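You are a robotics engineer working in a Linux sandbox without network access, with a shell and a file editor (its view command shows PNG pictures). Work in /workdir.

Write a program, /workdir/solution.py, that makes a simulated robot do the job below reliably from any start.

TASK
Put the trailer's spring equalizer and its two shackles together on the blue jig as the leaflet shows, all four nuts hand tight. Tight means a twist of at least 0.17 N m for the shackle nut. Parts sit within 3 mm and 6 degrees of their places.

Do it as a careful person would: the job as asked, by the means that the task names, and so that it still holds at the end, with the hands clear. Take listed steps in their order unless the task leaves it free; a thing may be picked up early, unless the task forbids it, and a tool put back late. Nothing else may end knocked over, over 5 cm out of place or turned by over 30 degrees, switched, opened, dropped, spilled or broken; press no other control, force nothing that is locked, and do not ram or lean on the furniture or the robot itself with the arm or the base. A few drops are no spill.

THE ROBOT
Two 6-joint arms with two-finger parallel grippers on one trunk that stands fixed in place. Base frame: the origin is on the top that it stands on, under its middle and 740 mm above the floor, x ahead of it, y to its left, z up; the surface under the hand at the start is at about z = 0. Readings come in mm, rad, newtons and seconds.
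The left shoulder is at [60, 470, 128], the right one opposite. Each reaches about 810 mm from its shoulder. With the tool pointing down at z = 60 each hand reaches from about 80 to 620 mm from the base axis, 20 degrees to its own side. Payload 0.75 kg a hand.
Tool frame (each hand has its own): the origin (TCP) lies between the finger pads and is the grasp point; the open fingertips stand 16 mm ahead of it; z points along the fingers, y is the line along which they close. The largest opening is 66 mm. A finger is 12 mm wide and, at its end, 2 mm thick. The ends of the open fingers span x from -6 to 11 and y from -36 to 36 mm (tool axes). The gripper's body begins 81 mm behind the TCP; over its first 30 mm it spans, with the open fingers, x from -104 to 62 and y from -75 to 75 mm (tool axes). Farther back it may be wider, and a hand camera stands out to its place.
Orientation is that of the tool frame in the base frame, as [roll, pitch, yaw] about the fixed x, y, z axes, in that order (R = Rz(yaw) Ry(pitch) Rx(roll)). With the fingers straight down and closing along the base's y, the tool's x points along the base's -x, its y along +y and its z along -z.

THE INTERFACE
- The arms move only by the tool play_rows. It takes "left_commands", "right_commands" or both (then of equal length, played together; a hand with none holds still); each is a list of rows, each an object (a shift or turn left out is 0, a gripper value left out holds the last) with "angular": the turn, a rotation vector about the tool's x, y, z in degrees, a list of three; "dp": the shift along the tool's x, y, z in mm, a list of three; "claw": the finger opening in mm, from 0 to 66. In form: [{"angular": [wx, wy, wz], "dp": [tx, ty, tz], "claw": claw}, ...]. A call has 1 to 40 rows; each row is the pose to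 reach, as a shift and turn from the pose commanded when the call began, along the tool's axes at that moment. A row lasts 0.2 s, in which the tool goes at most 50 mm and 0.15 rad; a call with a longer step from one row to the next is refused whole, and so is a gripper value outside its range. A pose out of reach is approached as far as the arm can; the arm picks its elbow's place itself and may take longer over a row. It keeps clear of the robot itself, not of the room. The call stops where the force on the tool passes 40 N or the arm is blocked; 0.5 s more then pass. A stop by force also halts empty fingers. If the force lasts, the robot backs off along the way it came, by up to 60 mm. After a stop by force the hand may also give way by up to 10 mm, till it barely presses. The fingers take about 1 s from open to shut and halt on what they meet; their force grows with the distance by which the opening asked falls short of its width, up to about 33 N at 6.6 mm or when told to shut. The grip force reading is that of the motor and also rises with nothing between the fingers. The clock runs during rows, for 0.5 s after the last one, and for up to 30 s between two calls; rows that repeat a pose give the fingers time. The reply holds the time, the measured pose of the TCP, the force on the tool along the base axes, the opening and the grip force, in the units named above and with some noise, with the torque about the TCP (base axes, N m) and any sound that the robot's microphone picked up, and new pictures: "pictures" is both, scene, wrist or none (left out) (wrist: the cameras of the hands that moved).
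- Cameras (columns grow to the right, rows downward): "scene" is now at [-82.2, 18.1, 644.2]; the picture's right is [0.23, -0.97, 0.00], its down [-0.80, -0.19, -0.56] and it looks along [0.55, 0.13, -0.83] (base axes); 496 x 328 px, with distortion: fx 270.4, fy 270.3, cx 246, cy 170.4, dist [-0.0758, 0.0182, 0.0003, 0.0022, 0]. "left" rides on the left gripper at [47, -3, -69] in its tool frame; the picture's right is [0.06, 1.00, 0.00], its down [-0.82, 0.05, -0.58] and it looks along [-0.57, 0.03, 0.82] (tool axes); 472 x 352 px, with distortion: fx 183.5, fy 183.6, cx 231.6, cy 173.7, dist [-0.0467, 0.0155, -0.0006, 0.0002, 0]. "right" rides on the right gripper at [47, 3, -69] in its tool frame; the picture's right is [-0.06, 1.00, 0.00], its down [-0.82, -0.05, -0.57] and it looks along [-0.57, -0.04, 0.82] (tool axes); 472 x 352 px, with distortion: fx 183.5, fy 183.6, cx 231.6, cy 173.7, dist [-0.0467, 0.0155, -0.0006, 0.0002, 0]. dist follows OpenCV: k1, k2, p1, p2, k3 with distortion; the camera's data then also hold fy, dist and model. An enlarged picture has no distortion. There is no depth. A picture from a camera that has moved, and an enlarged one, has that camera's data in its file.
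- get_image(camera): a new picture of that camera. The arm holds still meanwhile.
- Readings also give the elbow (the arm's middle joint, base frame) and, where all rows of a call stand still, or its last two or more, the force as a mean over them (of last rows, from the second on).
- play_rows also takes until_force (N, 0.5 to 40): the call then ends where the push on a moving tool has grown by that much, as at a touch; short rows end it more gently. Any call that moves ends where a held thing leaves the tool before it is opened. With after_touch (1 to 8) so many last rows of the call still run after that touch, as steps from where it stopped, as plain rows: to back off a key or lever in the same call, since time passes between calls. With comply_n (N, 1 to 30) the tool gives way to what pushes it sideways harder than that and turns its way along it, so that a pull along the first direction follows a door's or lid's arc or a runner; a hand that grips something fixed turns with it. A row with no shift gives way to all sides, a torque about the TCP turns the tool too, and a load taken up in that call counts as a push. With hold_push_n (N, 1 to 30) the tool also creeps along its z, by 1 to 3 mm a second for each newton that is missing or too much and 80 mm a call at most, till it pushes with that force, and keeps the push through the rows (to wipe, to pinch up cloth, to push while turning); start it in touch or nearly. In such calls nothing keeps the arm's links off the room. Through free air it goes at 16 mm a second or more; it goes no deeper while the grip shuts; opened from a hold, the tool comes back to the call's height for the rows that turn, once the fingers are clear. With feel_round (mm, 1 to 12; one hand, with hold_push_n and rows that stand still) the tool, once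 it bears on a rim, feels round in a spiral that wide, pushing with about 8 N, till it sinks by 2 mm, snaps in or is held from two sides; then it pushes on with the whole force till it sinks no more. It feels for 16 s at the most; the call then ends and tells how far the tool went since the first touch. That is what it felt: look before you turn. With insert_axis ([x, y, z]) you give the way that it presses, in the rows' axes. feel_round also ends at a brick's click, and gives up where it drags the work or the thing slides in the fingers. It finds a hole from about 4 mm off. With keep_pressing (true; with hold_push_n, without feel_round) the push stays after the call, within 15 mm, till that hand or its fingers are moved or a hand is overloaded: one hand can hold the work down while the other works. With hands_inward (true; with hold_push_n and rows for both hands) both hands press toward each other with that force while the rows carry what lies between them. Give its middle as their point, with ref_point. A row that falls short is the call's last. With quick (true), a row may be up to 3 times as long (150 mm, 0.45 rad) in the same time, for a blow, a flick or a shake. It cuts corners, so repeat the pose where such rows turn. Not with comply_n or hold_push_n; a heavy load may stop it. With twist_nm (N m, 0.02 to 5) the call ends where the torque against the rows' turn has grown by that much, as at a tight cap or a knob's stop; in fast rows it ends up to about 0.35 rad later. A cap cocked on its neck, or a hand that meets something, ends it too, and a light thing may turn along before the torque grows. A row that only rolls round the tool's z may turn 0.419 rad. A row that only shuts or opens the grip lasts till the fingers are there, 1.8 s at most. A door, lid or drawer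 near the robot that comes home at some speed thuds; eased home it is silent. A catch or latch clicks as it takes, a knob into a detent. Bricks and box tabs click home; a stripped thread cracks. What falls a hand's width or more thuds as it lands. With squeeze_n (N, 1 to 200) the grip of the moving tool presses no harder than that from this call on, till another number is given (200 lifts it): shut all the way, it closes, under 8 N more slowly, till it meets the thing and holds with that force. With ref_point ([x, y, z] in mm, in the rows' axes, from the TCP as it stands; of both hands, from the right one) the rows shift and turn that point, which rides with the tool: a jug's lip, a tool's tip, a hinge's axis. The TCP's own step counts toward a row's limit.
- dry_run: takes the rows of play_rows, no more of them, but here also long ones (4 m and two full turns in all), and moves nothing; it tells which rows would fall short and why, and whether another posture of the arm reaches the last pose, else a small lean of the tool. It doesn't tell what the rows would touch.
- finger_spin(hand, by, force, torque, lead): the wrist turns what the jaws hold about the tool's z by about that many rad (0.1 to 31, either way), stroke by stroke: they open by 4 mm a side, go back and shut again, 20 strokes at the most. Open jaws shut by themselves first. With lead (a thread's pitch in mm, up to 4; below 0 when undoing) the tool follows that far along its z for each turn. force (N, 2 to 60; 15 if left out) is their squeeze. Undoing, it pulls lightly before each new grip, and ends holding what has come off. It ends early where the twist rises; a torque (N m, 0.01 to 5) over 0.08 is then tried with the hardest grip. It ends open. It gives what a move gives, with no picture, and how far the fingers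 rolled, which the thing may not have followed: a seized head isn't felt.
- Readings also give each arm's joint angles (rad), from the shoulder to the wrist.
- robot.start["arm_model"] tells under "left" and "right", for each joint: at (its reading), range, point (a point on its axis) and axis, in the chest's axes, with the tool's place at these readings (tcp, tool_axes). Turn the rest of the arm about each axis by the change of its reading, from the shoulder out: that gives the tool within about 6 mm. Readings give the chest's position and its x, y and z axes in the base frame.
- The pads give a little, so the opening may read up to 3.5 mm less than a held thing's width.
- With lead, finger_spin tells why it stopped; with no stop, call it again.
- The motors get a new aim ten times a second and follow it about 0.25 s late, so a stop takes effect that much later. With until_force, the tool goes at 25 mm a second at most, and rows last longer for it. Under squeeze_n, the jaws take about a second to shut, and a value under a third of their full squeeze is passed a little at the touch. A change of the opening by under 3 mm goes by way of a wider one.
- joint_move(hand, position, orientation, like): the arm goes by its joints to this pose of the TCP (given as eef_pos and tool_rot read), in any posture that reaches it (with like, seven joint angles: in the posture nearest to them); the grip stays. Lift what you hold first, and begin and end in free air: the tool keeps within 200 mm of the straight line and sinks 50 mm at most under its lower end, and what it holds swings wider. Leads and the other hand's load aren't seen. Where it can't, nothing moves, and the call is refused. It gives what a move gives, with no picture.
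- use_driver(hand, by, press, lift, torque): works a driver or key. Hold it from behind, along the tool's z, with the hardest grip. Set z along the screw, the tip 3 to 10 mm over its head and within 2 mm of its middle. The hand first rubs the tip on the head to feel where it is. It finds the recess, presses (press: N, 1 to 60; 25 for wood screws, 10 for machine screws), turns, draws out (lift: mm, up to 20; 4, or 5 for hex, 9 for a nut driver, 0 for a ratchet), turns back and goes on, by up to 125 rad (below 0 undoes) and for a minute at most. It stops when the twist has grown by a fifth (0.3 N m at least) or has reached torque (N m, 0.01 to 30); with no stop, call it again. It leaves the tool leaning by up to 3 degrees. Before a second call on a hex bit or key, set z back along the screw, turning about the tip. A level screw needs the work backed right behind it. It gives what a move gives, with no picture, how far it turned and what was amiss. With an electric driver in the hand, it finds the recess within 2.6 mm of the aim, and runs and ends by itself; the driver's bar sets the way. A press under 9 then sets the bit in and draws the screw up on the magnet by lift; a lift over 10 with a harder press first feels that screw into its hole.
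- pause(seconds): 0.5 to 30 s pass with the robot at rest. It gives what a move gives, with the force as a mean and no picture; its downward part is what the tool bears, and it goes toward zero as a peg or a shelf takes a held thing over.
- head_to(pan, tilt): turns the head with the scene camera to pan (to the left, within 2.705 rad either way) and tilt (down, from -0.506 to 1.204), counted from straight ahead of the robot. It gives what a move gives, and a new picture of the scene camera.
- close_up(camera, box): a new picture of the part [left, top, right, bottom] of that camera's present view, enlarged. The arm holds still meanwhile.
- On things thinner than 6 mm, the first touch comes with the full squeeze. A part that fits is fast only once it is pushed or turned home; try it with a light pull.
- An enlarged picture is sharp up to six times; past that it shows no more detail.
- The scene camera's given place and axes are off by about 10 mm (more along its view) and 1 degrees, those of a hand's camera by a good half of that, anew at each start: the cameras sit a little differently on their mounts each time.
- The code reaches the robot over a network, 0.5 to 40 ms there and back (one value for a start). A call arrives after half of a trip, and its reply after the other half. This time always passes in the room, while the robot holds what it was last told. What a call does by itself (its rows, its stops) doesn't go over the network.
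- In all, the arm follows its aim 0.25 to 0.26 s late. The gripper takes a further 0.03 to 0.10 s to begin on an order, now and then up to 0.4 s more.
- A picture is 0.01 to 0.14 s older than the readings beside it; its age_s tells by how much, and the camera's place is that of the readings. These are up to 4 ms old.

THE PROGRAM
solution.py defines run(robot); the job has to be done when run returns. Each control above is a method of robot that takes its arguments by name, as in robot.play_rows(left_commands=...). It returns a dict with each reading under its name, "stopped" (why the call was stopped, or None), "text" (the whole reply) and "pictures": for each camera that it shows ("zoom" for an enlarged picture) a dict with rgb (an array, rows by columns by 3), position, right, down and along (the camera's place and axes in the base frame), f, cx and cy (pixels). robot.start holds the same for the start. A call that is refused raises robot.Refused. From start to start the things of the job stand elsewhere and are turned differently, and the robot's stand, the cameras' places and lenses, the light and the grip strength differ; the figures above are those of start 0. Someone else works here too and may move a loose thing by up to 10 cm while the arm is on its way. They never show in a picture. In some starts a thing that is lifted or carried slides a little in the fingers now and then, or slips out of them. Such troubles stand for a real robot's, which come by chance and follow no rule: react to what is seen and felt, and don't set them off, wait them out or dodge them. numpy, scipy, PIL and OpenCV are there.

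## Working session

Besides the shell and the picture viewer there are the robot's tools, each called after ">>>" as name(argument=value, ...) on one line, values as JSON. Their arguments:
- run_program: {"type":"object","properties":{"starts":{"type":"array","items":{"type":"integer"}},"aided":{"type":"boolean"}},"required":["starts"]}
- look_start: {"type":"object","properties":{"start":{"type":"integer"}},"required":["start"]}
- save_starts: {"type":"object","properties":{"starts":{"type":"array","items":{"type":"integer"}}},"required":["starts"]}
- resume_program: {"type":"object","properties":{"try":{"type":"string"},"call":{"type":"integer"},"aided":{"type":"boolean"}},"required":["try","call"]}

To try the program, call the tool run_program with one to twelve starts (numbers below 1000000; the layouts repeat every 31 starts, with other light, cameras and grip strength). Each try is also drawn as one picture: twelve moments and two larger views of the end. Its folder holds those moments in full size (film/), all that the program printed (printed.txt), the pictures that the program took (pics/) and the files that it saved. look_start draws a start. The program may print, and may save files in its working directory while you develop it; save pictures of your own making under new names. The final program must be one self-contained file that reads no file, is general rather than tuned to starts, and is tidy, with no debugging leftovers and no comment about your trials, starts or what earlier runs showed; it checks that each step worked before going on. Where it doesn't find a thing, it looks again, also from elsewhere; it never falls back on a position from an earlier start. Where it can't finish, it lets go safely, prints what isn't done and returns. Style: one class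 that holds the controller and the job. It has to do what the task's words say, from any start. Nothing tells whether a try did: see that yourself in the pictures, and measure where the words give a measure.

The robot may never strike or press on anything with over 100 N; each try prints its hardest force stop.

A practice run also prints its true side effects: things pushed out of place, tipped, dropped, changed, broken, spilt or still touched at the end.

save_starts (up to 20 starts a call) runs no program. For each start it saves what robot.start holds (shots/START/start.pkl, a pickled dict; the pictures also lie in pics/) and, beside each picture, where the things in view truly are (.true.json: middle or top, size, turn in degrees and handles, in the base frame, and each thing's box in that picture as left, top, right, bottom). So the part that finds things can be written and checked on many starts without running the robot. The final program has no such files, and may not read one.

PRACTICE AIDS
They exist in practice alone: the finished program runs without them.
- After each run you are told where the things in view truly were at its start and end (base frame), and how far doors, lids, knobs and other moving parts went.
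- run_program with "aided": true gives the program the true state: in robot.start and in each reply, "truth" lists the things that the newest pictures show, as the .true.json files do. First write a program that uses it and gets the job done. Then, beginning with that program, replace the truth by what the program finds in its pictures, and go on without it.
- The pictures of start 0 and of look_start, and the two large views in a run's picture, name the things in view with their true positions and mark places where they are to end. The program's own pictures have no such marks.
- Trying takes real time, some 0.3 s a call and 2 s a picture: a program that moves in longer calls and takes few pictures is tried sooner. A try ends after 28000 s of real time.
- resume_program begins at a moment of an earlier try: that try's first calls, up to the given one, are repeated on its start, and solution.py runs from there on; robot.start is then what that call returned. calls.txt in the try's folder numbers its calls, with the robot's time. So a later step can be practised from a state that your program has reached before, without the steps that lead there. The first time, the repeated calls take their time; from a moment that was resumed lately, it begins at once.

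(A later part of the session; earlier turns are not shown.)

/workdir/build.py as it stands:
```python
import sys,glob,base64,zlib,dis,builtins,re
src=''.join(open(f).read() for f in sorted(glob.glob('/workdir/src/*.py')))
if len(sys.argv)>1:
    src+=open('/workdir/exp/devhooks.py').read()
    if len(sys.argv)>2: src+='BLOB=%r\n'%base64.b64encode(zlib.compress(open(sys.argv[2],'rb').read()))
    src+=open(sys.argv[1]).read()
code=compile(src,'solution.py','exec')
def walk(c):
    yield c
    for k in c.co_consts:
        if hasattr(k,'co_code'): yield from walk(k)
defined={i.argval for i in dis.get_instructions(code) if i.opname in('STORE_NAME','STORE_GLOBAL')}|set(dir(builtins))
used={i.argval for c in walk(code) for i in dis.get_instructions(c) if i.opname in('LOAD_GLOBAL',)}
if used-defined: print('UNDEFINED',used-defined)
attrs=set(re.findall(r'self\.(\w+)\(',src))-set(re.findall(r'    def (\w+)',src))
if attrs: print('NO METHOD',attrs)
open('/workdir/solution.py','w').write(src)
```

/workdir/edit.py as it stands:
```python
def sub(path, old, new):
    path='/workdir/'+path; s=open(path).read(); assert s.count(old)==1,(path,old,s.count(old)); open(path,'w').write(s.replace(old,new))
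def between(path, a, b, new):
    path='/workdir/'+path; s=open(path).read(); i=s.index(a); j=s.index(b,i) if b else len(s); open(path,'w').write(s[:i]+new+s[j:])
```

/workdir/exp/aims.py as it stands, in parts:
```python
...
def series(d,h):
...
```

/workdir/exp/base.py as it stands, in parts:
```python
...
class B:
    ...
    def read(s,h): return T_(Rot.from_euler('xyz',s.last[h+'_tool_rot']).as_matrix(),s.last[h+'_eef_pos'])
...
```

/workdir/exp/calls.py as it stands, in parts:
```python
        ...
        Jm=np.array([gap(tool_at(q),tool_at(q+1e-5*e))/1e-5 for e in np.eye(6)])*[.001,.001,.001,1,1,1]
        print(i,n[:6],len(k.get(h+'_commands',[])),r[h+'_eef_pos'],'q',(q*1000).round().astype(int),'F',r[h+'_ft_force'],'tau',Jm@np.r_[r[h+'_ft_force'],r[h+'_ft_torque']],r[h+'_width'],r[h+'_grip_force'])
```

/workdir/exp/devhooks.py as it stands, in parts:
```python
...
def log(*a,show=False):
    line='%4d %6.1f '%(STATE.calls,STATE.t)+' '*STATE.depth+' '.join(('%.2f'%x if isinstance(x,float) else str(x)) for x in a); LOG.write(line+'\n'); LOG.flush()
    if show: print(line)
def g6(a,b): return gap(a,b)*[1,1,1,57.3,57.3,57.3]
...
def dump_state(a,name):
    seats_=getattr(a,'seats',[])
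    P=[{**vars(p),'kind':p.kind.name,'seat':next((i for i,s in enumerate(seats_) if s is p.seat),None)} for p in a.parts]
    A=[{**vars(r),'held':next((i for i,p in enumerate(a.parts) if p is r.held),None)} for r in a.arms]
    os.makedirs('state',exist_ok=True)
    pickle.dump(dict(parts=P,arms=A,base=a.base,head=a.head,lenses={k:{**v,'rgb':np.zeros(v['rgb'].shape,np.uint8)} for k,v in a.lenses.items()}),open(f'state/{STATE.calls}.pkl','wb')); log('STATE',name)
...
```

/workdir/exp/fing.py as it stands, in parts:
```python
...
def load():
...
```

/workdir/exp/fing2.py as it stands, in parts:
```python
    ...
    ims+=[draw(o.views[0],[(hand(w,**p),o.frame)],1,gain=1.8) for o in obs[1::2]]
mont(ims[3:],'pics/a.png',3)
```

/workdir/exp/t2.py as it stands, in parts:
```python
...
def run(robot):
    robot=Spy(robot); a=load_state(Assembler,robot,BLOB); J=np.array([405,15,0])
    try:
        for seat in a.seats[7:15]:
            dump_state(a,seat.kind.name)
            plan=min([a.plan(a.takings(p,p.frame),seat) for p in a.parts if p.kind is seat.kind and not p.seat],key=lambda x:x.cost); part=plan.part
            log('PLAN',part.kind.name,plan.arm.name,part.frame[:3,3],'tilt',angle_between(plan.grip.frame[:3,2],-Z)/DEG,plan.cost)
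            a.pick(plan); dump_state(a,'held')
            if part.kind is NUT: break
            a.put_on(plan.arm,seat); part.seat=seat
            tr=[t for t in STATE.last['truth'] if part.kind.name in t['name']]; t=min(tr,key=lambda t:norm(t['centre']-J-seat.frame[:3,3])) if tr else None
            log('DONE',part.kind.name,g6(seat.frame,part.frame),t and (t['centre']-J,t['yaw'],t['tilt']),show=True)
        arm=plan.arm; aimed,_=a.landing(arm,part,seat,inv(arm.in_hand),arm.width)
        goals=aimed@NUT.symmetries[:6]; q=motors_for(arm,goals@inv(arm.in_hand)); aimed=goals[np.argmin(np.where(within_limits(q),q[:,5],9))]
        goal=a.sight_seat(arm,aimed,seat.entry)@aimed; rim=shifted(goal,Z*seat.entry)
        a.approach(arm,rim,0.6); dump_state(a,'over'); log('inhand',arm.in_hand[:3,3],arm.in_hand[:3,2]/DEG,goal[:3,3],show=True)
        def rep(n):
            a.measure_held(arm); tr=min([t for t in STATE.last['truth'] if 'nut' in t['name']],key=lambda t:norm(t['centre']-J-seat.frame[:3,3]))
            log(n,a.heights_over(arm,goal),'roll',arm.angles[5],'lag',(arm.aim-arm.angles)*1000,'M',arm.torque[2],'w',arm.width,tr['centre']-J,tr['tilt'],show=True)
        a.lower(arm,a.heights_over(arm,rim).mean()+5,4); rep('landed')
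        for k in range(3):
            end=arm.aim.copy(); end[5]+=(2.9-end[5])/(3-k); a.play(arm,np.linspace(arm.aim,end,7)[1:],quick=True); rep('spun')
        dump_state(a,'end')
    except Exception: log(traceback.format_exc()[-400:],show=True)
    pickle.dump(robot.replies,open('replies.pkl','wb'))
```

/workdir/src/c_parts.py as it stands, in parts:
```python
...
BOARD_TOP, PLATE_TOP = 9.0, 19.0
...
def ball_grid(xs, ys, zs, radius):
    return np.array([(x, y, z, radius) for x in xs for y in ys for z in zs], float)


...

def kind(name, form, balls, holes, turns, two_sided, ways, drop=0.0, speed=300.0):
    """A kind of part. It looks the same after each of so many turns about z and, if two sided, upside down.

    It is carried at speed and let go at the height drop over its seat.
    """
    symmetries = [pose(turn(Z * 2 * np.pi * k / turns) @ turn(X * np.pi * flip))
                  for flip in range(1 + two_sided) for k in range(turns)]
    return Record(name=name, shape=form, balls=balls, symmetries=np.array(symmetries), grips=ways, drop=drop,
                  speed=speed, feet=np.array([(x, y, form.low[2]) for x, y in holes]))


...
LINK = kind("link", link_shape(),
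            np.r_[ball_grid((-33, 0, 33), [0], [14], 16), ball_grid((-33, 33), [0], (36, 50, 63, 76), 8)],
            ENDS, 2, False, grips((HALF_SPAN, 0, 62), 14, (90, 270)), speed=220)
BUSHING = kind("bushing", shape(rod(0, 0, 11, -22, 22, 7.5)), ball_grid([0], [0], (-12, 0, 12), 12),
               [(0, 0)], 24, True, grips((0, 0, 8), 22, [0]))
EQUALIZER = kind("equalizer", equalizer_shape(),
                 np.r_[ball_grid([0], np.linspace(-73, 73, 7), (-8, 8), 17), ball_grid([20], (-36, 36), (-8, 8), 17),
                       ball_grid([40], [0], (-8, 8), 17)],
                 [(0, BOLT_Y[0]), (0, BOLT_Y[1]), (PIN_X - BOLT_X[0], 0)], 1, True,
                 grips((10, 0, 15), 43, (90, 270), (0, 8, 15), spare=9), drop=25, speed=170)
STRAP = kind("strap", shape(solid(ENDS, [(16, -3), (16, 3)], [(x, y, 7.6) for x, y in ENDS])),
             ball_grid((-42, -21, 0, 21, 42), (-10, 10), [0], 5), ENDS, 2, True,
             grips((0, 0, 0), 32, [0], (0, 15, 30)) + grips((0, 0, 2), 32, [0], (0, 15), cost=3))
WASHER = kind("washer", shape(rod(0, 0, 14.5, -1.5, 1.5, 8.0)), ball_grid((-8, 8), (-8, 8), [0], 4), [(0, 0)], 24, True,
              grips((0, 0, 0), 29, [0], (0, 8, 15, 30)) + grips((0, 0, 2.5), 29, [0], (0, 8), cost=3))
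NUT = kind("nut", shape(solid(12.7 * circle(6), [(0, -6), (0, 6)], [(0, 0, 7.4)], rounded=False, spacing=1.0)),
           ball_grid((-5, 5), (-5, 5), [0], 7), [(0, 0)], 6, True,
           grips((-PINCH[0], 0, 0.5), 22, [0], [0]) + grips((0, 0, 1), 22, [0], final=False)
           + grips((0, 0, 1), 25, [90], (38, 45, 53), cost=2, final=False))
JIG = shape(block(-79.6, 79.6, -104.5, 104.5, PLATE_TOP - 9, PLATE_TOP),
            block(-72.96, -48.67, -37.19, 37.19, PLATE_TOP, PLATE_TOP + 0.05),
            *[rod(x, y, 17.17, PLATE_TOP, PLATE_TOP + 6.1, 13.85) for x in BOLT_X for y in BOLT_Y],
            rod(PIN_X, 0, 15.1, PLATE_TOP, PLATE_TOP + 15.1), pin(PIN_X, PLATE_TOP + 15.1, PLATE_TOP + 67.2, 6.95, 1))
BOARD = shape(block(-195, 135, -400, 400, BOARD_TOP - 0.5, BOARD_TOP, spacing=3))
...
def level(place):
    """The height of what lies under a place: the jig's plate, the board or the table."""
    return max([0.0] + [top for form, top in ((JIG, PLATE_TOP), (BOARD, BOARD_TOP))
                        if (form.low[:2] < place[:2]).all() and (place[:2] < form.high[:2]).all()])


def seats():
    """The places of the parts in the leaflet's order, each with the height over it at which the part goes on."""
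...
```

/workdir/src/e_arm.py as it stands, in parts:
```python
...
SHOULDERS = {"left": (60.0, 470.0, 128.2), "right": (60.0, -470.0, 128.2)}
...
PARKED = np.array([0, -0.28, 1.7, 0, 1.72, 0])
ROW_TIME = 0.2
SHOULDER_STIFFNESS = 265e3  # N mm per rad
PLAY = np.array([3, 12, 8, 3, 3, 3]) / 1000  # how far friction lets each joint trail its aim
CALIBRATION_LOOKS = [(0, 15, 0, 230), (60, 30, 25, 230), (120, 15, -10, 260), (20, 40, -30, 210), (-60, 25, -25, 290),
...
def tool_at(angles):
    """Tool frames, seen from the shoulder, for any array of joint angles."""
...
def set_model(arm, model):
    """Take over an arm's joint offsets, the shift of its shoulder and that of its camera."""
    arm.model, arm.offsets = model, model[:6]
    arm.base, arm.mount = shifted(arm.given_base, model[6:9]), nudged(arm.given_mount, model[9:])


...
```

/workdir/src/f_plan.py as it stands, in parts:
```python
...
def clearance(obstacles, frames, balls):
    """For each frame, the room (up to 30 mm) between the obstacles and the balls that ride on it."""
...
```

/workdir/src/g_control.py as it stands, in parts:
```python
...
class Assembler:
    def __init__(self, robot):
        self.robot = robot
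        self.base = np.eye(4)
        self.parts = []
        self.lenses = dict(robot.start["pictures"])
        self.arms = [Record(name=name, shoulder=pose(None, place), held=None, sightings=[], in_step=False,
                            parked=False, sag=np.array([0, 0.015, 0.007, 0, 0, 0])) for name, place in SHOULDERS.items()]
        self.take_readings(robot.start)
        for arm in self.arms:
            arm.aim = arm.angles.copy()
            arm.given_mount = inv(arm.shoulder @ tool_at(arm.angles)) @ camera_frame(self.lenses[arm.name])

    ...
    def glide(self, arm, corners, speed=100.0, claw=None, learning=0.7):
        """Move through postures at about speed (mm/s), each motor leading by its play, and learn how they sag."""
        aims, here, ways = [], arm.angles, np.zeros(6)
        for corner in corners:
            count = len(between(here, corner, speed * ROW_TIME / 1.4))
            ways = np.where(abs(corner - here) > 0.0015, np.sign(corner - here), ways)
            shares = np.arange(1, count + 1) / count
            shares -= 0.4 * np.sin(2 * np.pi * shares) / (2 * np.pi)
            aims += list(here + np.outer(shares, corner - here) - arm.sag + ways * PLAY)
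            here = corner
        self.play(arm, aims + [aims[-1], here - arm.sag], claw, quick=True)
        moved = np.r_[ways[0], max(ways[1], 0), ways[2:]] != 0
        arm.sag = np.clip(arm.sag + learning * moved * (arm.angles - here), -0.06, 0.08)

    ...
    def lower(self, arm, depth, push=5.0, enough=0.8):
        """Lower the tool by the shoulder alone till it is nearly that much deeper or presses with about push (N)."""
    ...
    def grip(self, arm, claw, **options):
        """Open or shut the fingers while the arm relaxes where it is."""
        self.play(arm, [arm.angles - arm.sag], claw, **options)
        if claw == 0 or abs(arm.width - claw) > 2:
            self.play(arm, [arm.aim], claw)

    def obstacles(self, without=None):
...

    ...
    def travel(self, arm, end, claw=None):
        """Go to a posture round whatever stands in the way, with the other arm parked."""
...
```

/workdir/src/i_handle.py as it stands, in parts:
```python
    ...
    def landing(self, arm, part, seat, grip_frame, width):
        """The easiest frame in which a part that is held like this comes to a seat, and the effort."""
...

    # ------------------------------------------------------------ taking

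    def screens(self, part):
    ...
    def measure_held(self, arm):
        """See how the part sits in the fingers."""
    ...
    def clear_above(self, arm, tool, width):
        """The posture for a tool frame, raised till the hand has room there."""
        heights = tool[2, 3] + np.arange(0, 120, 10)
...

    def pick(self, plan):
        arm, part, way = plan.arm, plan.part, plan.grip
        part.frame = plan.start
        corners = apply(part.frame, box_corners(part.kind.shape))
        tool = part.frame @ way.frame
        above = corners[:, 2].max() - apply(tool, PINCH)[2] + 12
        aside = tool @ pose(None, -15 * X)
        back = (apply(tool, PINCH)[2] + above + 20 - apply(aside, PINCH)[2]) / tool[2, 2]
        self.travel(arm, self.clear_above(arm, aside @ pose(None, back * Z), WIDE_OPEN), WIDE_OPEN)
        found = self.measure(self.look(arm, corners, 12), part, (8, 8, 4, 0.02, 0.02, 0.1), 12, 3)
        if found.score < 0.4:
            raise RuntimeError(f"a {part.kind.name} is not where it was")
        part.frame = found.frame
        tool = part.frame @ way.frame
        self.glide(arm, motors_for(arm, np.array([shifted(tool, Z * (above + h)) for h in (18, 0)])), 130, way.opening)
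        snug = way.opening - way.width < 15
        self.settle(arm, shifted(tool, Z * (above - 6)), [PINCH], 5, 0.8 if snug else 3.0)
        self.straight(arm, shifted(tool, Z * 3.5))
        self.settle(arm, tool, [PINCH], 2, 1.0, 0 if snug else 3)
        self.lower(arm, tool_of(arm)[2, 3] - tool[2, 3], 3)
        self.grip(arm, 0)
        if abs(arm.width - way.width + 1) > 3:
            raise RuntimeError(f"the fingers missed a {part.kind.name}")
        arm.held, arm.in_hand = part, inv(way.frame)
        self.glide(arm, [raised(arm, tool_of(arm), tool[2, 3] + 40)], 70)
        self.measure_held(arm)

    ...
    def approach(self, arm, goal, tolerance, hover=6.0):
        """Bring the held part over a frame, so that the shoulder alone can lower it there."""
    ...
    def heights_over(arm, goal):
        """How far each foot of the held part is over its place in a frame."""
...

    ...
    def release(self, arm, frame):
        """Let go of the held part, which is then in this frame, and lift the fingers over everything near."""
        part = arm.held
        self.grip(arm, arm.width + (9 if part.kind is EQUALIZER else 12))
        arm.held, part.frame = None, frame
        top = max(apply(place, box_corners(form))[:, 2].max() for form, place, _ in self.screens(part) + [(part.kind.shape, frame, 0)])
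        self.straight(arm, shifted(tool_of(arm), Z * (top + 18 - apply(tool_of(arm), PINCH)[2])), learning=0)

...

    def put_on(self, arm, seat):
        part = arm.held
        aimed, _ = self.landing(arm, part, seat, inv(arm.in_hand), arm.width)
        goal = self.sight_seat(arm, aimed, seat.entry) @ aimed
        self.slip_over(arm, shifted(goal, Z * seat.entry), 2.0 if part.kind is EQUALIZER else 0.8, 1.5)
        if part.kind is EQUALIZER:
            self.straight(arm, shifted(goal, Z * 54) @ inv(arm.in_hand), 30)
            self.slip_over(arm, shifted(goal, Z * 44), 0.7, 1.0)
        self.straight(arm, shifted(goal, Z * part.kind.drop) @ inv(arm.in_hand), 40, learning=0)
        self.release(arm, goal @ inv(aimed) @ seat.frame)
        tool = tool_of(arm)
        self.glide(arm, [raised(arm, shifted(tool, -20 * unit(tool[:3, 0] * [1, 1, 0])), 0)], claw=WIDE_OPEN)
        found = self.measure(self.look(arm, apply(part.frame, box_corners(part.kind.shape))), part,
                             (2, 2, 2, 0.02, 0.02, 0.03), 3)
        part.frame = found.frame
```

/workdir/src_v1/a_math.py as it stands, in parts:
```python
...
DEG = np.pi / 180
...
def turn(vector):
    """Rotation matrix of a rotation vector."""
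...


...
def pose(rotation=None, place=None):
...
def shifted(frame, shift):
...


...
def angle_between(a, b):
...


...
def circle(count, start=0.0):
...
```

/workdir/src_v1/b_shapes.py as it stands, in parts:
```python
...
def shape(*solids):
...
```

>>> resume_program(try="012_start7", call=227, aided=true)

```text
start 7: the program ran to its end; ended at 464 s after 36 calls; force stops 0; side effects: none; picture: runs/016_start7/film.png
truly, at the start (base frame, mm): black equalizer middle [421.0, 182.0, 31.0], turned 1.0 degrees; two bolt shackle link middle [382.0, 389.0, 51.0], turned 36.0 degrees; shackle strap middle [460.0, -160.0, 22.0], turned -90.0 degrees; two bolt shackle link middle [216.0, 38.0, 51.0], turned 20.0 degrees; shackle strap middle [460.0, -225.0, 22.0], turned -90.0 degrees; bronze bushing middle [419.0, 279.0, 31.0], turned -140.0 degrees; bronze bushing middle [148.0, 271.0, 22.0], turned -14.0 degrees; bronze bushing middle [449.0, 399.0, 31.0], turned -79.0 degrees; bronze bushing middle [77.0, 102.0, 22.0], turned -86.0 degrees; bronze bushing middle [303.0, 309.0, 31.0], turned 11.0 degrees; shackle washer middle [350.0, -150.0, 19.0], turned -90.0 degrees; shackle washer middle [350.0, -205.0, 19.0], turned -90.0 degrees; shackle washer middle [350.0, -260.0, 19.0], turned -90.0 degrees; shackle washer middle [350.0, -315.0, 19.0], turned -90.0 degrees; shackle nut middle [172.0, -121.0, 6.0], turned 170.0 degrees; shackle nut middle [142.0, -202.0, 6.0], turned 7.0 degrees
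truly, at the end (base frame, mm): black equalizer middle [434.0, 16.0, 56.0], turned -90.0 degrees; two bolt shackle link middle [382.0, 89.0, 61.0], turned -89.0 degrees; shackle strap middle [460.0, -160.0, 22.0], turned -90.0 degrees; two bolt shackle link middle [382.0, -57.0, 61.0], turned -90.0 degrees; shackle strap middle [460.0, -225.0, 22.0], turned -90.0 degrees; bronze bushing middle [348.0, 89.0, 56.0], turned -134.0 degrees; bronze bushing middle [455.0, 16.0, 56.0], turned 16.0 degrees; bronze bushing middle [414.0, 89.0, 56.0], turned -120.0 degrees; bronze bushing middle [414.0, -57.0, 56.0], turned -63.0 degrees; bronze bushing middle [348.0, -57.0, 56.0], turned 165.0 degrees; shackle washer middle [350.0, -150.0, 19.0], turned -90.0 degrees; shackle washer middle [350.0, -205.0, 19.0], turned -90.0 degrees; shackle washer middle [350.0, -260.0, 19.0], turned -90.0 degrees; shackle washer middle [350.0, -315.0, 19.0], turned -90.0 degrees; shackle nut middle [172.0, -121.0, 6.0], turned 170.0 degrees; shackle nut middle [142.0, -202.0, 6.0], turned 7.0 degrees
  36  463.8 DONE equalizer [-0.8 -0.8  0.2  0.6  0.6  0.0] (array([ 29.0,   1.0,  56.0]), -90.0, 0)
  36  463.8 last):
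  File "solution.py", line 1143, in run
    plan=min([a.plan(a.takings(p,p.frame),seat) for p in a.parts if p.kind is seat.kind and not p.seat],key=lambda x:x.cost); part=plan.part
                                                                                                                                   ^^^^^^^^^
AttributeError: 'types.SimpleNamespace' object has no attribute 'part'
```

```bash
cd /workdir && cut -c1-150 runs/016_start7/log.txt | sed -n 2,34p; python3 - <<'E'
from edit import *
sub('src/i_handle.py','''    # ------------------------------------------------------------ taking
''','''    def free_spots(self, part, seat):
        """Level places with room for a part, those on its way to the seat and near both arms first."""
        radius = norm(part.kind.shape.high[:2]) + 4
        spots = []
        for place in product(range(-330, 100, 27), range(-405, 406, 27)):
            levels = {level(place + offset) for offset in radius * circle(8)}
            if len(levels) == 1 and levels != {PLATE_TOP}:
                spots.append((*place, levels.pop()))
        spots = np.array(spots)
        balls = ball_grid([0], [0], [8], 0) + np.c_[radius * np.r_[circle(10), circle(4) / 3], np.zeros((14, 2))]
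        room = clearance(self.obstacles(part)[1:], np.array([pose(None, spot) for spot in spots]), balls)
        reach = np.max([norm(spots - arm.base[:3, 3], axis=1) for arm in self.arms], axis=0)
        detour = norm(spots - part.frame[:3, 3], axis=1) + norm(spots - seat.frame[:3, 3], axis=1)
        chosen = []
        for index in np.argsort(0.3 * detour + np.maximum(reach, 560) - 6 * room):
            if room[index] > 12 and all(norm(spots[index] - other) > 60 for other in chosen):
                chosen.append(spots[index])
        return chosen

    def plan_stopover(self, takings, seat):
        """The easiest way to stand a part upright where a hand can take it on to the seat."""
        part, plans = takings[0].part, [Record(cost=np.inf)]
        helps_anyway = abs(part.frame[2, 2]) < 0.99 or takings[0].arm.held is part
        for spot in self.free_spots(part, seat):
            for yaw in np.arange(0, np.pi, np.pi / 6) if len(part.kind.feet) > 1 else [0]:
                frame = pose(turn(Z * yaw), spot - Z * part.kind.shape.low[2])
                plan = self.plan(takings, Record(frame=frame, entry=10, final=False))
                if plan.cost < min(other.cost for other in plans):
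                    plan.cost += min(self.plan(self.takings(part, frame), seat).cost, 40 if helps_anyway else np.inf)
                    plans.append(plan)
            if min(plan.cost for plan in plans) < 6 + len(plans):
                break
        return min(plans, key=lambda plan: plan.cost)

    def choose(self, seats, takings):
        """The next move, given the takings of each part: straight to the hardest of the seats, else to a stopover."""
        takings = sorted(filter(None, takings), key=lambda options: options[0].cost)
        direct = [min([self.plan(options, seat) for options in takings or [[]]], key=lambda plan: plan.cost) for seat in seats]
        easy = [plan for plan in direct if plan.cost < 9]
        if easy:
            return max(easy, key=lambda plan: plan.cost)
        best = min(direct, key=lambda plan: plan.cost)
        for options in takings:
            stopover = self.plan_stopover(options, getattr(best, "seat", seats[0]))
            if stopover.cost < best.cost:
                return stopover
        if np.isinf(best.cost):
            raise RuntimeError(f"no {seats[0].kind.name} can be brought to the jig")
        return best

    # ------------------------------------------------------------ taking
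''')
sub('src/i_handle.py','''    def put_on(self, arm, seat):''','''    def put_down(self, arm, stopover):
        goal, _ = self.landing(arm, arm.held, stopover, inv(arm.in_hand), arm.width)
        self.travel(arm, self.clear_above(arm, shifted(goal, Z * 30) @ inv(arm.in_hand), arm.width))
        self.measure_held(arm)
        self.approach(arm, goal, 3.0, 4.0)
        self.lower(arm, self.heights_over(arm, goal).mean() + 3, 3, 2)
        self.release(arm, goal)

    def put_on(self, arm, seat):''')
sub('exp/t2.py',open('exp/t2.py').read().split("    try:\n")[1].split("        arm=plan.arm; aimed")[0],'''        while True:
            free=[s for s in a.seats if not any(p.seat is s for p in a.parts)]; free=[s for s in free if s.kind is free[0].kind]
            dump_state(a,free[0].kind.name); t=time.process_time()
            plan=a.choose(free,[a.takings(p,p.frame) for p in a.parts if p.kind is free[0].kind and not p.seat]); part=plan.part; seat=plan.seat
            log('PLAN',part.kind.name,plan.arm.name,part.frame[:3,3],seat.frame[:3,3],'tilt',angle_between(plan.grip.frame[:3,2],-Z)/DEG,plan.cost,'cpu',time.process_time()-t)
            a.pick(plan); dump_state(a,'held')
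            if not seat.final: a.put_down(plan.arm,seat); continue
            if part.kind is NUT: break
            a.put_on(plan.arm,seat); part.seat=seat
            tr=[t for t in STATE.last['truth'] if part.kind.name in t['name']]; t=min(tr,key=lambda t:norm(t['centre']-J-seat.frame[:3,3])) if tr else None
            log('DONE',part.kind.name,g6(seat.frame,part.frame),t and (t['centre']-J,t['yaw'],t['tilt']),show=True)
''')
E
cat > exp/plans.py <<'E'
import sys,json
from dev import *
KIND={'link':LINK,'bushing':BUSHING,'equalizer':EQUALIZER,'strap':STRAP,'washer':WASHER,'nut':NUT}
def things_of(s):
    out=[]
    for f in sorted(glob.glob(f'shots/{s}/pics/*.true.json')):
        d=json.load(open(f)); d=d if isinstance(d,list) else d['things']
        for t in d:
            if t['name'].split()[-1] in KIND and not any(norm(np.array(t['centre'])-o['centre'])<2 for o in out): out.append(t)
    return out
def world(s):
    st=pickle.load(open(f'shots/{s}/start.pkl','rb')); a=Assembler(Record(start=st)); things=things_of(s)
    J=np.array(max([t['centre'] for t in things if 'strap' in t['name']],key=lambda c:c[1]))*[1,1,0]+[-55,175,0]
    a.base=pose(None,-J)
    for arm in a.arms: arm.given_base=a.base@arm.shoulder; set_model(arm,np.zeros(15)); arm.angles=PARKED.copy()
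    for t in things:
        k=KIND[t['name'].split()[-1]]; R=turn(Z*(t['yaw']+(90 if k is not NUT else 0))*DEG)@turn(X*t['tilt']*DEG)
        a.parts.append(Record(kind=k,seat=None,frame=pose(R,np.array(t['centre'])-J)@pose(None,{'link':[0,0,-41.5],'equalizer':[-20,0,0]}.get(k.name,[0,0,0]))))
    return a,J
if __name__=='__main__':
  for s in map(int,sys.argv[1:]):
    a,J=world(s); S=seats(); out=[]; t0=time.time()
    for k in KIND.values():
        for it in range(14):
            free=[x for x in S if x.kind is k and not any(p.seat is x for p in a.parts)]; loose=[p for p in a.parts if p.kind is k and not p.seat]
            if not free or not loose: break
            try: plan=a.choose(free,[a.takings(p,p.frame) for p in loose])
            except RuntimeError: out.append('FAIL %s %s'%(k.name,[(p.frame[:3,3]+J).round().astype(int).tolist() for p in loose])); break
            out.append('%s%s%d%s:%.0f'%(k.name[0].upper(),plan.arm.name[0],round(angle_between(plan.grip.frame[:3,2],-Z)/DEG),'' if plan.seat.final else '*',plan.cost))
            plan.part.frame=plan.seat.frame; plan.part.seat=plan.seat if plan.seat.final else None
    print(s,J[:2].astype(int),'%.0fs'%(time.time()-t0),' '.join(out))
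E
python3 build.py exp/t2.py runs/016_start7/state/36.pkl; (./py exp/plans.py 0 1 2 3 4 5 6 7 & ./py exp/plans.py 8 9 10 11 12 13 14 15; wait) 2>&1 | tail -20
```

```text
   1  406.0 PLAN equalizer left [  16.3  147.0   31.0] tilt 15.00 4.37
   2  410.1 travel calls 1 ->  l [  20.6  157.6   86.8] w 65.90 F [ 0.0 -0.7  0.7] sag [ 1 15  4 -2  2 -1]
   3  410.1 fit#0 measure<pick 0.90 222 [ 0.6 -0.3 -0.4  0.3 -0.6 -0.2] cpu 0.05
   5  412.8 settle calls 1 -> 0.34 l [  17.6  156.0   64.9] w 52.20 F [-6.4  6.4 -1.6] sag [-1 14  5 -3  1  0]
   6  414.1 straight calls 1 ->  l [  15.5  156.6   50.3] w 52.20 F [-7.9  8.0 -1.9] sag [-1 12  6 -3  4  0]
   6  414.1 settle calls 0 -> 1.81 l [  15.5  156.6   50.3] w 52.20 F [-7.9  8.0 -1.9] sag [-1 12  6 -3  4  0]
   7  415.1 lower calls 1 ->  l [  15.7  156.6   44.7] w 52.20 F [-4.6  3.9  2.8] sag [-1 12  6 -3  4  0]
   9  417.0 grip calls 2 ->  l [  16.2  157.1   44.9] w 41.80 F [ 2.0 -2.4  5.6] sag [-1 12  6 -3  4  0]
  11  418.9 fit#1 measure_held<pick 0.88 150 [-0.1 -0.1 -1.0 -0.2 -0.5 -1.9] cpu 0.05
  11  418.9 STATE held
  13  431.9 travel calls 2 ->  l [ 11.8 -12.5 152.2] w 41.80 F [-15.8  18.8 -14.8] sag [-1 32  3 -1  8 -1]
  14  431.9 fit#2 measure_held<sight_seat 0.88 160 [-0.0 -0.1  0.1  0.2 -0.6  0.1] cpu 0.05
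  15  431.9 fit#3 sight_seat<put_on 0.98 79 [-0.2 -0.0 -0.1  0.0 -0.0  0.0] cpu 0.07
  21  444.9  settle calls 5 -> 1.36 l [  19.2    0.3  133.6] w 41.40 F [ 16.5 -18.5  -1.3] sag [-1 32  4  4  4  0]
  21  444.9  lower calls 0 ->  l [  19.2    0.3  133.6] w 41.40 F [ 16.5 -18.5  -1.3] sag [-1 32  4  4  4  0]
  22  444.9  fit#4 measure_held<slip_over 0.88 151 [-0.0  0.1  0.1  0.5 -1.3 -0.3] cpu 0.05
  22  444.9 slip_over calls 7 ->  l [  18.7    0.5  133.4] w 41.40 F [ 16.5 -18.5  -1.3] sag [-1 32  4  4  4  0]
  23  446.3 straight calls 1 ->  l [  18.8    0.9  117.7] w 41.40 F [-6.4  6.7 -8.6] sag [-1 32 13  5  1  0]
  29  455.7  settle calls 5 -> 0.62 l [  20.0    0.5  113.8] w 41.40 F [ 14.9 -17.6  -1.0] sag [-1 32  9  3  1  1]
  30  457.2  lower calls 1 ->  l [  20.5    0.4  108.2] w 41.40 F [-7.4  8.3 -5.3] sag [-1 32  9  3  1  1]
  31  457.2  fit#5 measure_held<slip_over 0.88 161 [-0.2  0.0  0.1  0.6 -1.6 -0.3] cpu 0.04
  31  457.2 slip_over calls 8 ->  l [  19.9    0.6  108.0] w 41.40 F [-7.4  8.3 -5.3] sag [-1 32  9  3  1  1]
  32  458.6 straight calls 1 ->  l [19.9 -0.2 96.4] w 41.40 F [-9.5 10.7 -9.6] sag [-1 32  9  3  1  1]
  33  459.8  grip calls 1 ->  l [20.3 -0.6 96.8] w 50.30 F [-3.5  2.1 -3.6] sag [-1 32  9  3  1  1]
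  34  461.3  straight calls 1 ->  l [ 20.2  -1.2 126.6] w 50.30 F [-10.9  13.6  -8.1] sag [-1 32  9  3  1  1]
  34  461.3 release calls 2 ->  l [ 20.2  -1.2 126.6] w 50.30 F [-10.9  13.6  -8.1] sag [-1 32  9  3  1  1]
  36  463.8 fit#6 measure<put_on 0.87 174 [-0.6 -0.8  0.3  0.6  0.6  0.0] cpu 0.05
  36  463.8 DONE equalizer [-0.8 -0.8  0.2  0.6  0.6  0.0] (array([ 29.0,   1.0,  56.0]), -90.0, 0)
  36  463.8 STATE strap
  36  463.8 last):
  File "solution.py", line 1143, in run
    plan=min([a.plan(a.takings(p,p.frame),seat) for p in a.parts if p.kind is seat.kind and not p.seat],key=lambda x:x.cost); part=plan.part
                                                                                                                                   ^^^^^^^^^
8 [355 -35] 13s Ll30:2 Ll45:6 Bl15:2 Bl38:4 Bl30:3 Bl30:3 Bl45:7 El15:5 Sr15:3 Sr0:2 Wr15:9 Wr15:6 Wr0:5 Wr0:5 Nl0:9 Nl0:11
9 [305 -35] 12s Ll15:2 Ll0:1 Br15:3 Br15:3 Bl15:2 Bl0:2 Bl15:3 El15:5 Sr15:3 Sr0:2 Wr0:7 Wr8:5 Wr0:5 Wr0:5 Nr0:7 Nr0:7
10 [355 -85] 14s Lr0:1 Ll0:1 Br0:2 Br0:2 Bl38:4 Bl15:2 Bl15:2 FAIL equalizer [[471, 140, 31]] Sr0:2 Sr0:2 Wr8:5 Wr0:5 Wr0:5 Wr0:5 Nr0:8 Nr38*:19 Nr0:7
11 [355 -35] 10s Lr0:1 Ll0:1 Br15:2 Bl38:4 Bl30:3 Bl15:2 Bl45:6 El8*:6 El15:5 Sr15:3 Sr0:2 Wr15:9 Wr15:6 Wr0:5 Wr0:5 Nl0:7 Nr0:9
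12 [355 -35] 10s Ll30:2 Ll0:1 Br15:2 Bl38:4 Bl30:3 Bl0:2 Bl53:10 El15:5 Sr15:3 Sr0:2 Wr15:9 Wr15:6 Wr0:5 Wr0:5 Nl0:7 Nr0:9
13 [355 -35] 10s Ll30:2 Ll0:1 Br15:2 Bl15:2 Bl38:4 Bl30:3 Bl45:6 El8*:6 El15:5 Sr15:3 Sr0:2 Wr15:9 Wr15:6 Wr0:5 Wr0:5 Nl0:7 Nl0:7
14 [355 -35] 14s Lr0:1 Ll0:1 Br15:2 Br15:3 Bl30:3 Bl15:3 Bl45:8 El15:5 Sr15:3 Sr0:2 Wr15:9 Wr15:6 Wr0:5 Wr0:5 Nr0:10 Nr15*:13 Nr0:7
15 [405 -85] 11s Ll45:4 Ll53:6 Br15:2 Br15:2 Br38:4 Bl38:5 Bl45:5 FAIL equalizer [[514, 144, 31]] Sr15:2 Sr0:2 Wr15:6 Wr8:5 Wr0:5 Wr0:5 Nr0:7 Nr0:7
0 [405  15] 35s Ll0:1 Ll53:8 Br30:3 Br15:2 Bl30:3 Bl0:2 Bl0:2 El15:4 Sr0:2 Sr0*:14 Sl0:7 Wr0:6 Wr0:5 Wr0*:19 Wl0:11 Wr0*:19 Wl0:11 Nr0:8 Nr45*:18 Nl0:7
1 [355 -35] 14s Lr0:1 Ll0:1 Bl15:2 Br15:2 Br0:2 Bl30:3 Bl0:2 El15:5 Sr15:3 Sr0:2 Wr15:9 Wr15:6 Wr0:5 Wr0:5 Nr0:8 Nr0:12
2 [355 -35] 11s Lr0:1 Ll0:1 Br15:2 Bl38:4 Bl30:3 Bl15:2 Bl0:2 El15:5 Sr15:3 Sr0:2 Wr15:9 Wr15:6 Wr0:5 Wr0:5 Nr0:9 Nr0:7
3 [355 -85] 14s Lr0:1 Ll0:1 Bl15:2 Br0:2 Br15:2 Bl45:5 Bl30:5 FAIL equalizer [[415, 170, 31]] Sr0:2 Sr0:2 Wr8:5 Wr0:5 Wr0:5 Wr0:5 Nr0:8 Nr15*:14 Nr0:7
4 [305 -35] 11s Lr15:1 Ll0:1 Bl30:3 Bl30:3 Bl15:2 Bl0:2 Bl15:3 El15:4 Sr15:3 Sr0:2 Wr0:7 Wr8:5 Wr0:5 Wr0:5 Nl0:9 Nr0:7
5 [355 -35] 16s Ll45:6 Ll53:6 Bl38:4 Bl30:3 Bl30:3 Bl15:2 Bl45:5 El15:5 Sr15:3 Sr0:2 Wr15:9 Wr15:6 Wr0:5 Wr0:5 Nr38*:18 Nr0:7 Nr38*:19 Nl0:7
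6 [405 -85] 12s Lr0:1 Lr0:1 Br15:2 Br30:3 Br45:4 Bl38:5 Bl15:2 FAIL equalizer [[533, 178, 31]] Sr15:2 Sr0:2 Wr15:6 Wr8:5 Wr0:5 Wr0:5 Nr0:7 Nr0:9
7 [405  15] 29s Lr0:1 Ll0:1 Bl15:3 Bl30:3 Bl30:3 Bl0:2 Bl0:2 El15:5 Sr0:2 Sr0*:14 Sl0:7 Wr0:6 Wr0:5 Wr0*:19 Wl0:11 Wr0*:19 Wl0:11 Nr0:8 Nr0:7
```

```bash
cd /workdir && python3 - <<'E'
from edit import *
between('src/i_handle.py','    def free_spots','    def choose','''    def free_spots(self, part, seat):
        """Frames in which a part can stand level and free, those on its way to the seat and near both arms first."""
        sort = part.kind
        yaws = np.arange(0, 360 if sort is EQUALIZER else 180 if len(sort.feet) > 1 else 1, 30)
        frames = np.array([pose(turn(Z * yaw * DEG), (x, y, 0)) for yaw in yaws
                           for x in range(-330, 100, 20) for y in range(-400, 401, 25)])
        soles = (sort.feet[:, None] + 20 * np.c_[circle(8), np.zeros(8)]).reshape(-1, 3)
        levels = level(np.einsum("nij,kj->nki", frames[:, :3, :3], soles) + frames[:, None, :3, 3])
        frames[:, 2, 3] = levels[:, 0] - sort.shape.low[2]
        frames = frames[(np.ptp(levels, axis=1) == 0) & (levels[:, 0] < PLATE_TOP)]
        room, spots = clearance(self.obstacles(part)[1:], frames, sort.balls), frames[:, :3, 3]
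        reach = np.max([norm(spots - arm.base[:3, 3], axis=1) for arm in self.arms], axis=0)
        detour = norm(spots - part.frame[:3, 3], axis=1) + norm(spots - seat.frame[:3, 3], axis=1)
        cramped = np.maximum(0, 190 - norm(spots - self.base[:3, 3], axis=1))
        ranks = np.where(room > 14, 0.3 * detour + np.maximum(reach, 540) - 6 * room + cramped, np.inf)
        while np.isfinite(ranks).any():
            frame = frames[ranks.argmin()]
            yield frame
            ranks[(norm(spots - frame[:3, 3], axis=1) < 55) & (frames[:, :3, 0] @ frame[:3, 0] > 0.99)] = np.inf

    def plan_stopover(self, takings, seat):
        """The easiest way to stand a part upright where a hand can take it on to the seat."""
        part, best = takings[0].part, Record(cost=np.inf)
        helps_anyway = abs(part.frame[2, 2]) < 0.99 or takings[0].arm.held is part
        for count, frame in enumerate(self.free_spots(part, seat)):
            plan = self.plan(takings, Record(frame=frame, entry=10, final=False))
            if plan.cost < best.cost:
                plan.cost += min(self.plan(self.takings(part, frame), seat).cost, 40 if helps_anyway else np.inf)
                best = min(best, plan, key=lambda option: option.cost)
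            if best.cost < count + 2:
                break
        return best

''')
between('src/c_parts.py','def level','def seats','''def level(places):
    """The height of what lies under places: the jig's plate, the board or the table."""
    flat = np.asarray(places)[..., :2]
    return np.select([((form.low[:2] < flat) & (flat < form.high[:2])).all(-1) for form in (JIG, BOARD)],
                     [PLATE_TOP, BOARD_TOP], 0.0)


''')
E
cat > exp/play.py <<'E'
from aims import *
im=np.full((500,1200,3),255,np.uint8)
for d in sys.argv[1:]:
  for h in SHOULDERS:
    S=series(d,h)
    for p,s in zip(S,S[1:]):
        if s.U is None or len(s.U)<3: continue
        r=norm(tool_at(s.q)[:2,3]); w=s.r[h+'_width']; g=s.r[h+'_grip_force']
        load=0 if g<15 else 2 if w>38 else 1 if w<16 else 0
        for k,j in enumerate((1,2)):
            u=s.U[:,j]; dq=s.q[j]-p.q[j]
            if abs(dq)<0.006: continue
            ext=u.max() if dq>0 else u.min()
            if abs(ext-u[-2])>0.002: continue
            cv2.circle(im,(int(k*600+(r-150)*1.1),int(330-(s.q[j]-ext)*4000)),2+2*load,(0,0,255) if dq>0 else (255,0,0),1)
for e in range(-40,81,20): cv2.line(im,(0,330-e*4),(1200,330-e*4),(200,200,200)); cv2.putText(im,str(e),(0,330-e*4),0,.4,(0,0,0))
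for k in (0,1):
  for r in range(200,700,100): cv2.putText(im,str(r),(int(k*600+(r-150)*1.1),495),0,.4,(0,0,0))
cv2.imwrite('pics/a.png',im)
E
./py exp/play.py runs/011_start4 runs/012_start7 runs/013_start7 runs/014_start7 runs/016_start7;  ./py exp/plans.py 3 6 7 15
```

```text
3 [355 -85] 15s Lr0:1 Ll0:1 Bl15:2 Br0:2 Br15:2 Bl45:5 Bl30:5 El8*:4 Er0:3 Sr0:2 Sr0:2 Wr0:6 Wr0:5 Wr0:5 Wr0:5 Nr0:8 Nr15*:14 Nr0:7
6 [405 -85] 11s Lr0:1 Lr0:1 Br15:2 Br30:3 Br45:4 Bl38:5 Bl15:2 El8*:5 Er8:3 Sr15:2 Sr0:2 Wr8:7 Wr8:5 Wr0:5 Wr0:5 Nr0:7 Nr0:9
7 [405  15] 36s Lr0:1 Ll0:1 Bl15:3 Bl30:3 Bl30:3 Bl0:2 Bl0:2 El15:5 Sr0:2 Sr0*:14 Sl0:7 Wr0:6 Wr0:5 Wr0*:19 Wl0:11 Wr0*:19 Wl0:11 Nr0:8 Nr0:7
15 [405 -85] 10s Ll45:4 Ll53:6 Br15:2 Br15:2 Br38:4 Bl38:5 Bl45:5 El8*:6 Er8:3 Sr15:2 Sr0:2 Wr8:7 Wr8:5 Wr0:5 Wr0:5 Nr0:7 Nr0:7
```

View /workdir/pics/a.png

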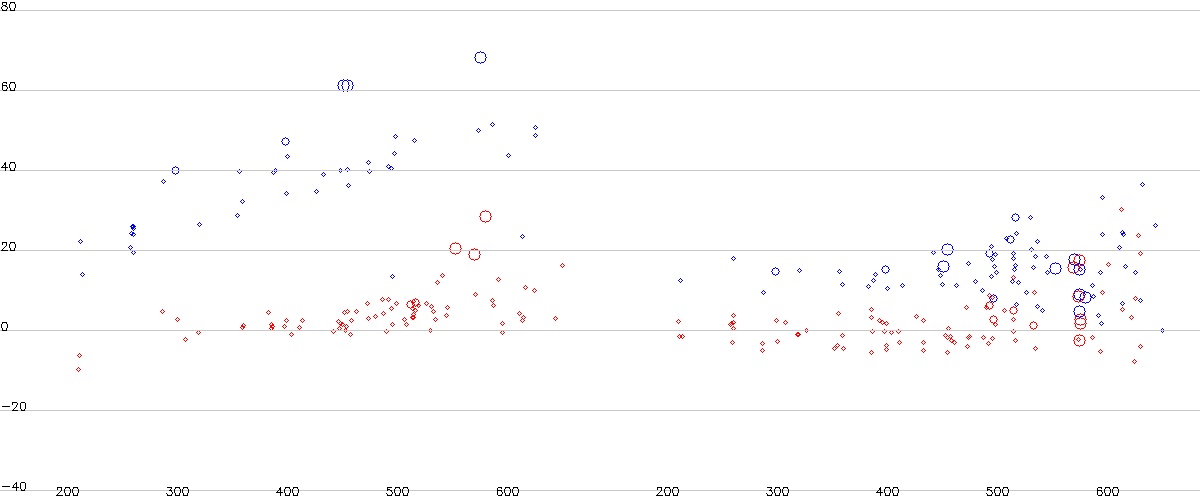

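```bash
cd /workdir && python3 - <<'E'
from edit import *
sub('src/e_arm.py','[3, 12, 8, 3, 3, 3]','[3, 20, 8, 3, 3, 3]')
sub('src/g_control.py','[0, 0.015, 0.007, 0, 0, 0]','[0, 0.022, 0.007, 0, 0, 0]')
sub('src/g_control.py','''        moved = np.r_[ways[0], max(ways[1], 0), ways[2:]] != 0
''','''        moved = abs(np.r_[ways[0], max(ways[1], -0.4), ways[2:]])
''')
sub('src/c_parts.py','drop=0.0, speed=300.0):','drop=0.0, speed=300.0, droop=0.0):')
sub('src/c_parts.py','It is carried at speed and let go at the height drop over its seat.','It is carried at speed, makes the shoulder droop (rad) and is let go at the height drop over its seat.')
sub('src/c_parts.py','speed=speed, feet','speed=speed, droop=droop, feet')
sub('src/c_parts.py','speed=220)','speed=240, droop=0.004)')
sub('src/c_parts.py','speed=170)','speed=190, droop=0.016)')
sub('src/i_handle.py','''        arm.held, arm.in_hand = part, inv(way.frame)
''','''        arm.held, arm.in_hand = part, inv(way.frame)
        arm.sag[1] += part.kind.droop
''')
sub('src/i_handle.py','''        self.grip(arm, arm.width + (9 if part.kind is EQUALIZER else 12))
''','''        arm.sag[1] -= part.kind.droop / 2
        self.grip(arm, arm.width + (9 if part.kind is EQUALIZER else 12))
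        arm.sag[1] -= part.kind.droop / 2
''')
sub('exp/t2.py',"J=np.array([405,15,0])","J=np.array([405,15,0]); a.arms[0].sag[1]=a.arms[1].sag[1]=.023")
E
python3 build.py exp/t2.py runs/016_start7/state/36.pkl; tail -3 runs/016_start7/calls.txt | cut -c1-100
```

```text
261 461.3 s play_rows
262 463.8 s play_rows
263 463.8 s close_up
```

>>> resume_program(try="016_start7", call=263, aided=true)

```text
start 7: the program ran to its end; ended at 502 s after 26 calls; force stops 0; side effects: none; picture: runs/017_start7/film.png
truly, at the start (base frame, mm): black equalizer middle [421.0, 182.0, 31.0], turned 1.0 degrees; two bolt shackle link middle [382.0, 389.0, 51.0], turned 36.0 degrees; shackle strap middle [460.0, -160.0, 22.0], turned -90.0 degrees; two bolt shackle link middle [216.0, 38.0, 51.0], turned 20.0 degrees; shackle strap middle [460.0, -225.0, 22.0], turned -90.0 degrees; bronze bushing middle [419.0, 279.0, 31.0], turned -140.0 degrees; bronze bushing middle [148.0, 271.0, 22.0], turned -14.0 degrees; bronze bushing middle [449.0, 399.0, 31.0], turned -79.0 degrees; bronze bushing middle [77.0, 102.0, 22.0], turned -86.0 degrees; bronze bushing middle [303.0, 309.0, 31.0], turned 11.0 degrees; shackle washer middle [350.0, -150.0, 19.0], turned -90.0 degrees; shackle washer middle [350.0, -205.0, 19.0], turned -90.0 degrees; shackle washer middle [350.0, -260.0, 19.0], turned -90.0 degrees; shackle washer middle [350.0, -315.0, 19.0], turned -90.0 degrees; shackle nut middle [172.0, -121.0, 6.0], turned 170.0 degrees; shackle nut middle [142.0, -202.0, 6.0], turned 7.0 degrees
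truly, at the end (base frame, mm): black equalizer middle [434.0, 16.0, 56.0], turned -90.0 degrees; two bolt shackle link middle [382.0, 89.0, 61.0], turned -89.0 degrees; shackle strap middle [460.0, -160.0, 22.0], turned -90.0 degrees; two bolt shackle link middle [382.0, -57.0, 61.0], turned -90.0 degrees; shackle strap middle [381.0, -58.0, 81.0], turned 90.0 degrees; bronze bushing middle [348.0, 89.0, 56.0], turned -134.0 degrees; bronze bushing middle [455.0, 16.0, 56.0], turned 16.0 degrees; bronze bushing middle [414.0, 89.0, 56.0], turned -120.0 degrees; bronze bushing middle [414.0, -57.0, 56.0], turned -63.0 degrees; bronze bushing middle [348.0, -57.0, 56.0], turned 165.0 degrees; shackle washer middle [350.0, -150.0, 19.0], turned -90.0 degrees; shackle washer middle [350.0, -205.0, 19.0], turned -90.0 degrees; shackle washer middle [350.0, -260.0, 19.0], turned -90.0 degrees; shackle washer middle [350.0, -315.0, 19.0], turned -90.0 degrees; shackle nut middle [172.0, -121.0, 6.0], turned 170.0 degrees; shackle nut middle [142.0, -202.0, 6.0], turned 7.0 degrees
  25  500.6 DONE strap [-0.8  0.1 -0.0  0.3 -0.5  0.2] (array([-24.0, -73.0,  81.0]), 90.0, 0)
  25  500.6 ^^^^^^^^^^^^^^^^^^^^^^
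  File "solution.py", line 1161, in f
    r=getattr(s.r,n)(**k); STATE.calls+=1; STATE.t=r.get('time',STATE.t); STATE.last=r
    return self._answer()
           ~~~~~~~~~~~~^^
Refused: row 5 steps farther than a row can; nothing moved
```

```bash
cd /workdir && python3 - <<'E'
from edit import *
sub('src/g_control.py','''            count = len(between(here, corner, speed * ROW_TIME / 1.4))
''','''            swing = norm(abs((corner - here) @ SWING_GROUPS).reshape(2, 3).sum(1))
            count = max(len(between(here, corner, speed * ROW_TIME / 1.4)), int(1.4 * swing / ROW_TURN) + 1)
''')
sub('src/g_control.py','''            swing = norm(abs((corner - here) @ SWING_GROUPS).reshape(2, 3).sum(1))
''','''            waist, shoulder, elbow, forearm, wrist, roll = corner - here
            swing = np.hypot(abs(waist) + abs(forearm) + abs(roll), abs(shoulder + elbow) + abs(wrist))
''')
sub('src/e_arm.py','ROW_TIME = 0.2\n','ROW_TIME, ROW_TURN = 0.2, 0.4\n')
E
python3 build.py exp/t2.py runs/017_start7/state/25.pkl; tail -3 runs/017_start7/calls.txt | cut -c1-100; cut -c1-140 runs/017_start7/log.txt | grep -E 'settle|lower|PLAN|travel'
```

```text
286 498.8 s play_rows
287 500.6 s play_rows
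288 500.6 s close_up
   1  464.9 PLAN strap right [  55.0 -240.0   22.0] [-23.0 -73.0  81.0] tilt 0.00 2.22 cpu 0.10
   2  470.1  travel calls 1 ->  l [-77.9 454.4 269.3] w 65.90 F [ 1.6 -0.1  1.8] sag [  1  19   3   1   4   4]
   3  473.9 travel calls 2 ->  r [  71.8 -241.6   87.7] w 65.90 F [ 4.4  2.6  1.0] sag [ 1 23  8 -2  0 -1]
   5  476.1 settle calls 0 -> 2.05 r [  54.1 -240.0   38.0] w 54.00 F [-1.4 -0.5 -0.7] sag [ 0 22  8  1  3 -2]
   6  477.4 settle calls 0 -> 0.69 r [  55.6 -240.0   26.3] w 54.00 F [ 0.3  0.1 -0.7] sag [ 0 22  6  2  4 -2]
   7  478.5 lower calls 1 ->  r [  55.9 -240.3   21.1] w 54.00 F [-7.4 -3.7  2.0] sag [ 0 22  6  2  4 -2]
  12  488.4 travel calls 1 ->  r [-49.5 -73.8 131.0] w 30.70 F [-4.0 -5.3 -4.8] sag [ 1 24 11  2 -2  2]
  18  493.0  settle calls 2 -> 0.57 r [-25.2 -71.6 111.2] w 30.70 F [ 6.2  7.9  1.4] sag [ 0 24  9 -1 -5  1]
  19  494.5  lower calls 1 ->  r [-25.9 -73.1  97.4] w 30.70 F [ -6.6 -10.2  -1.9] sag [ 0 24  9 -1 -5  1]
  25  500.6 PLAN strap right [  55.0 -175.0   22.0] [-170.0   25.0   12.0] tilt 0.00 14.11 cpu 1.56
```

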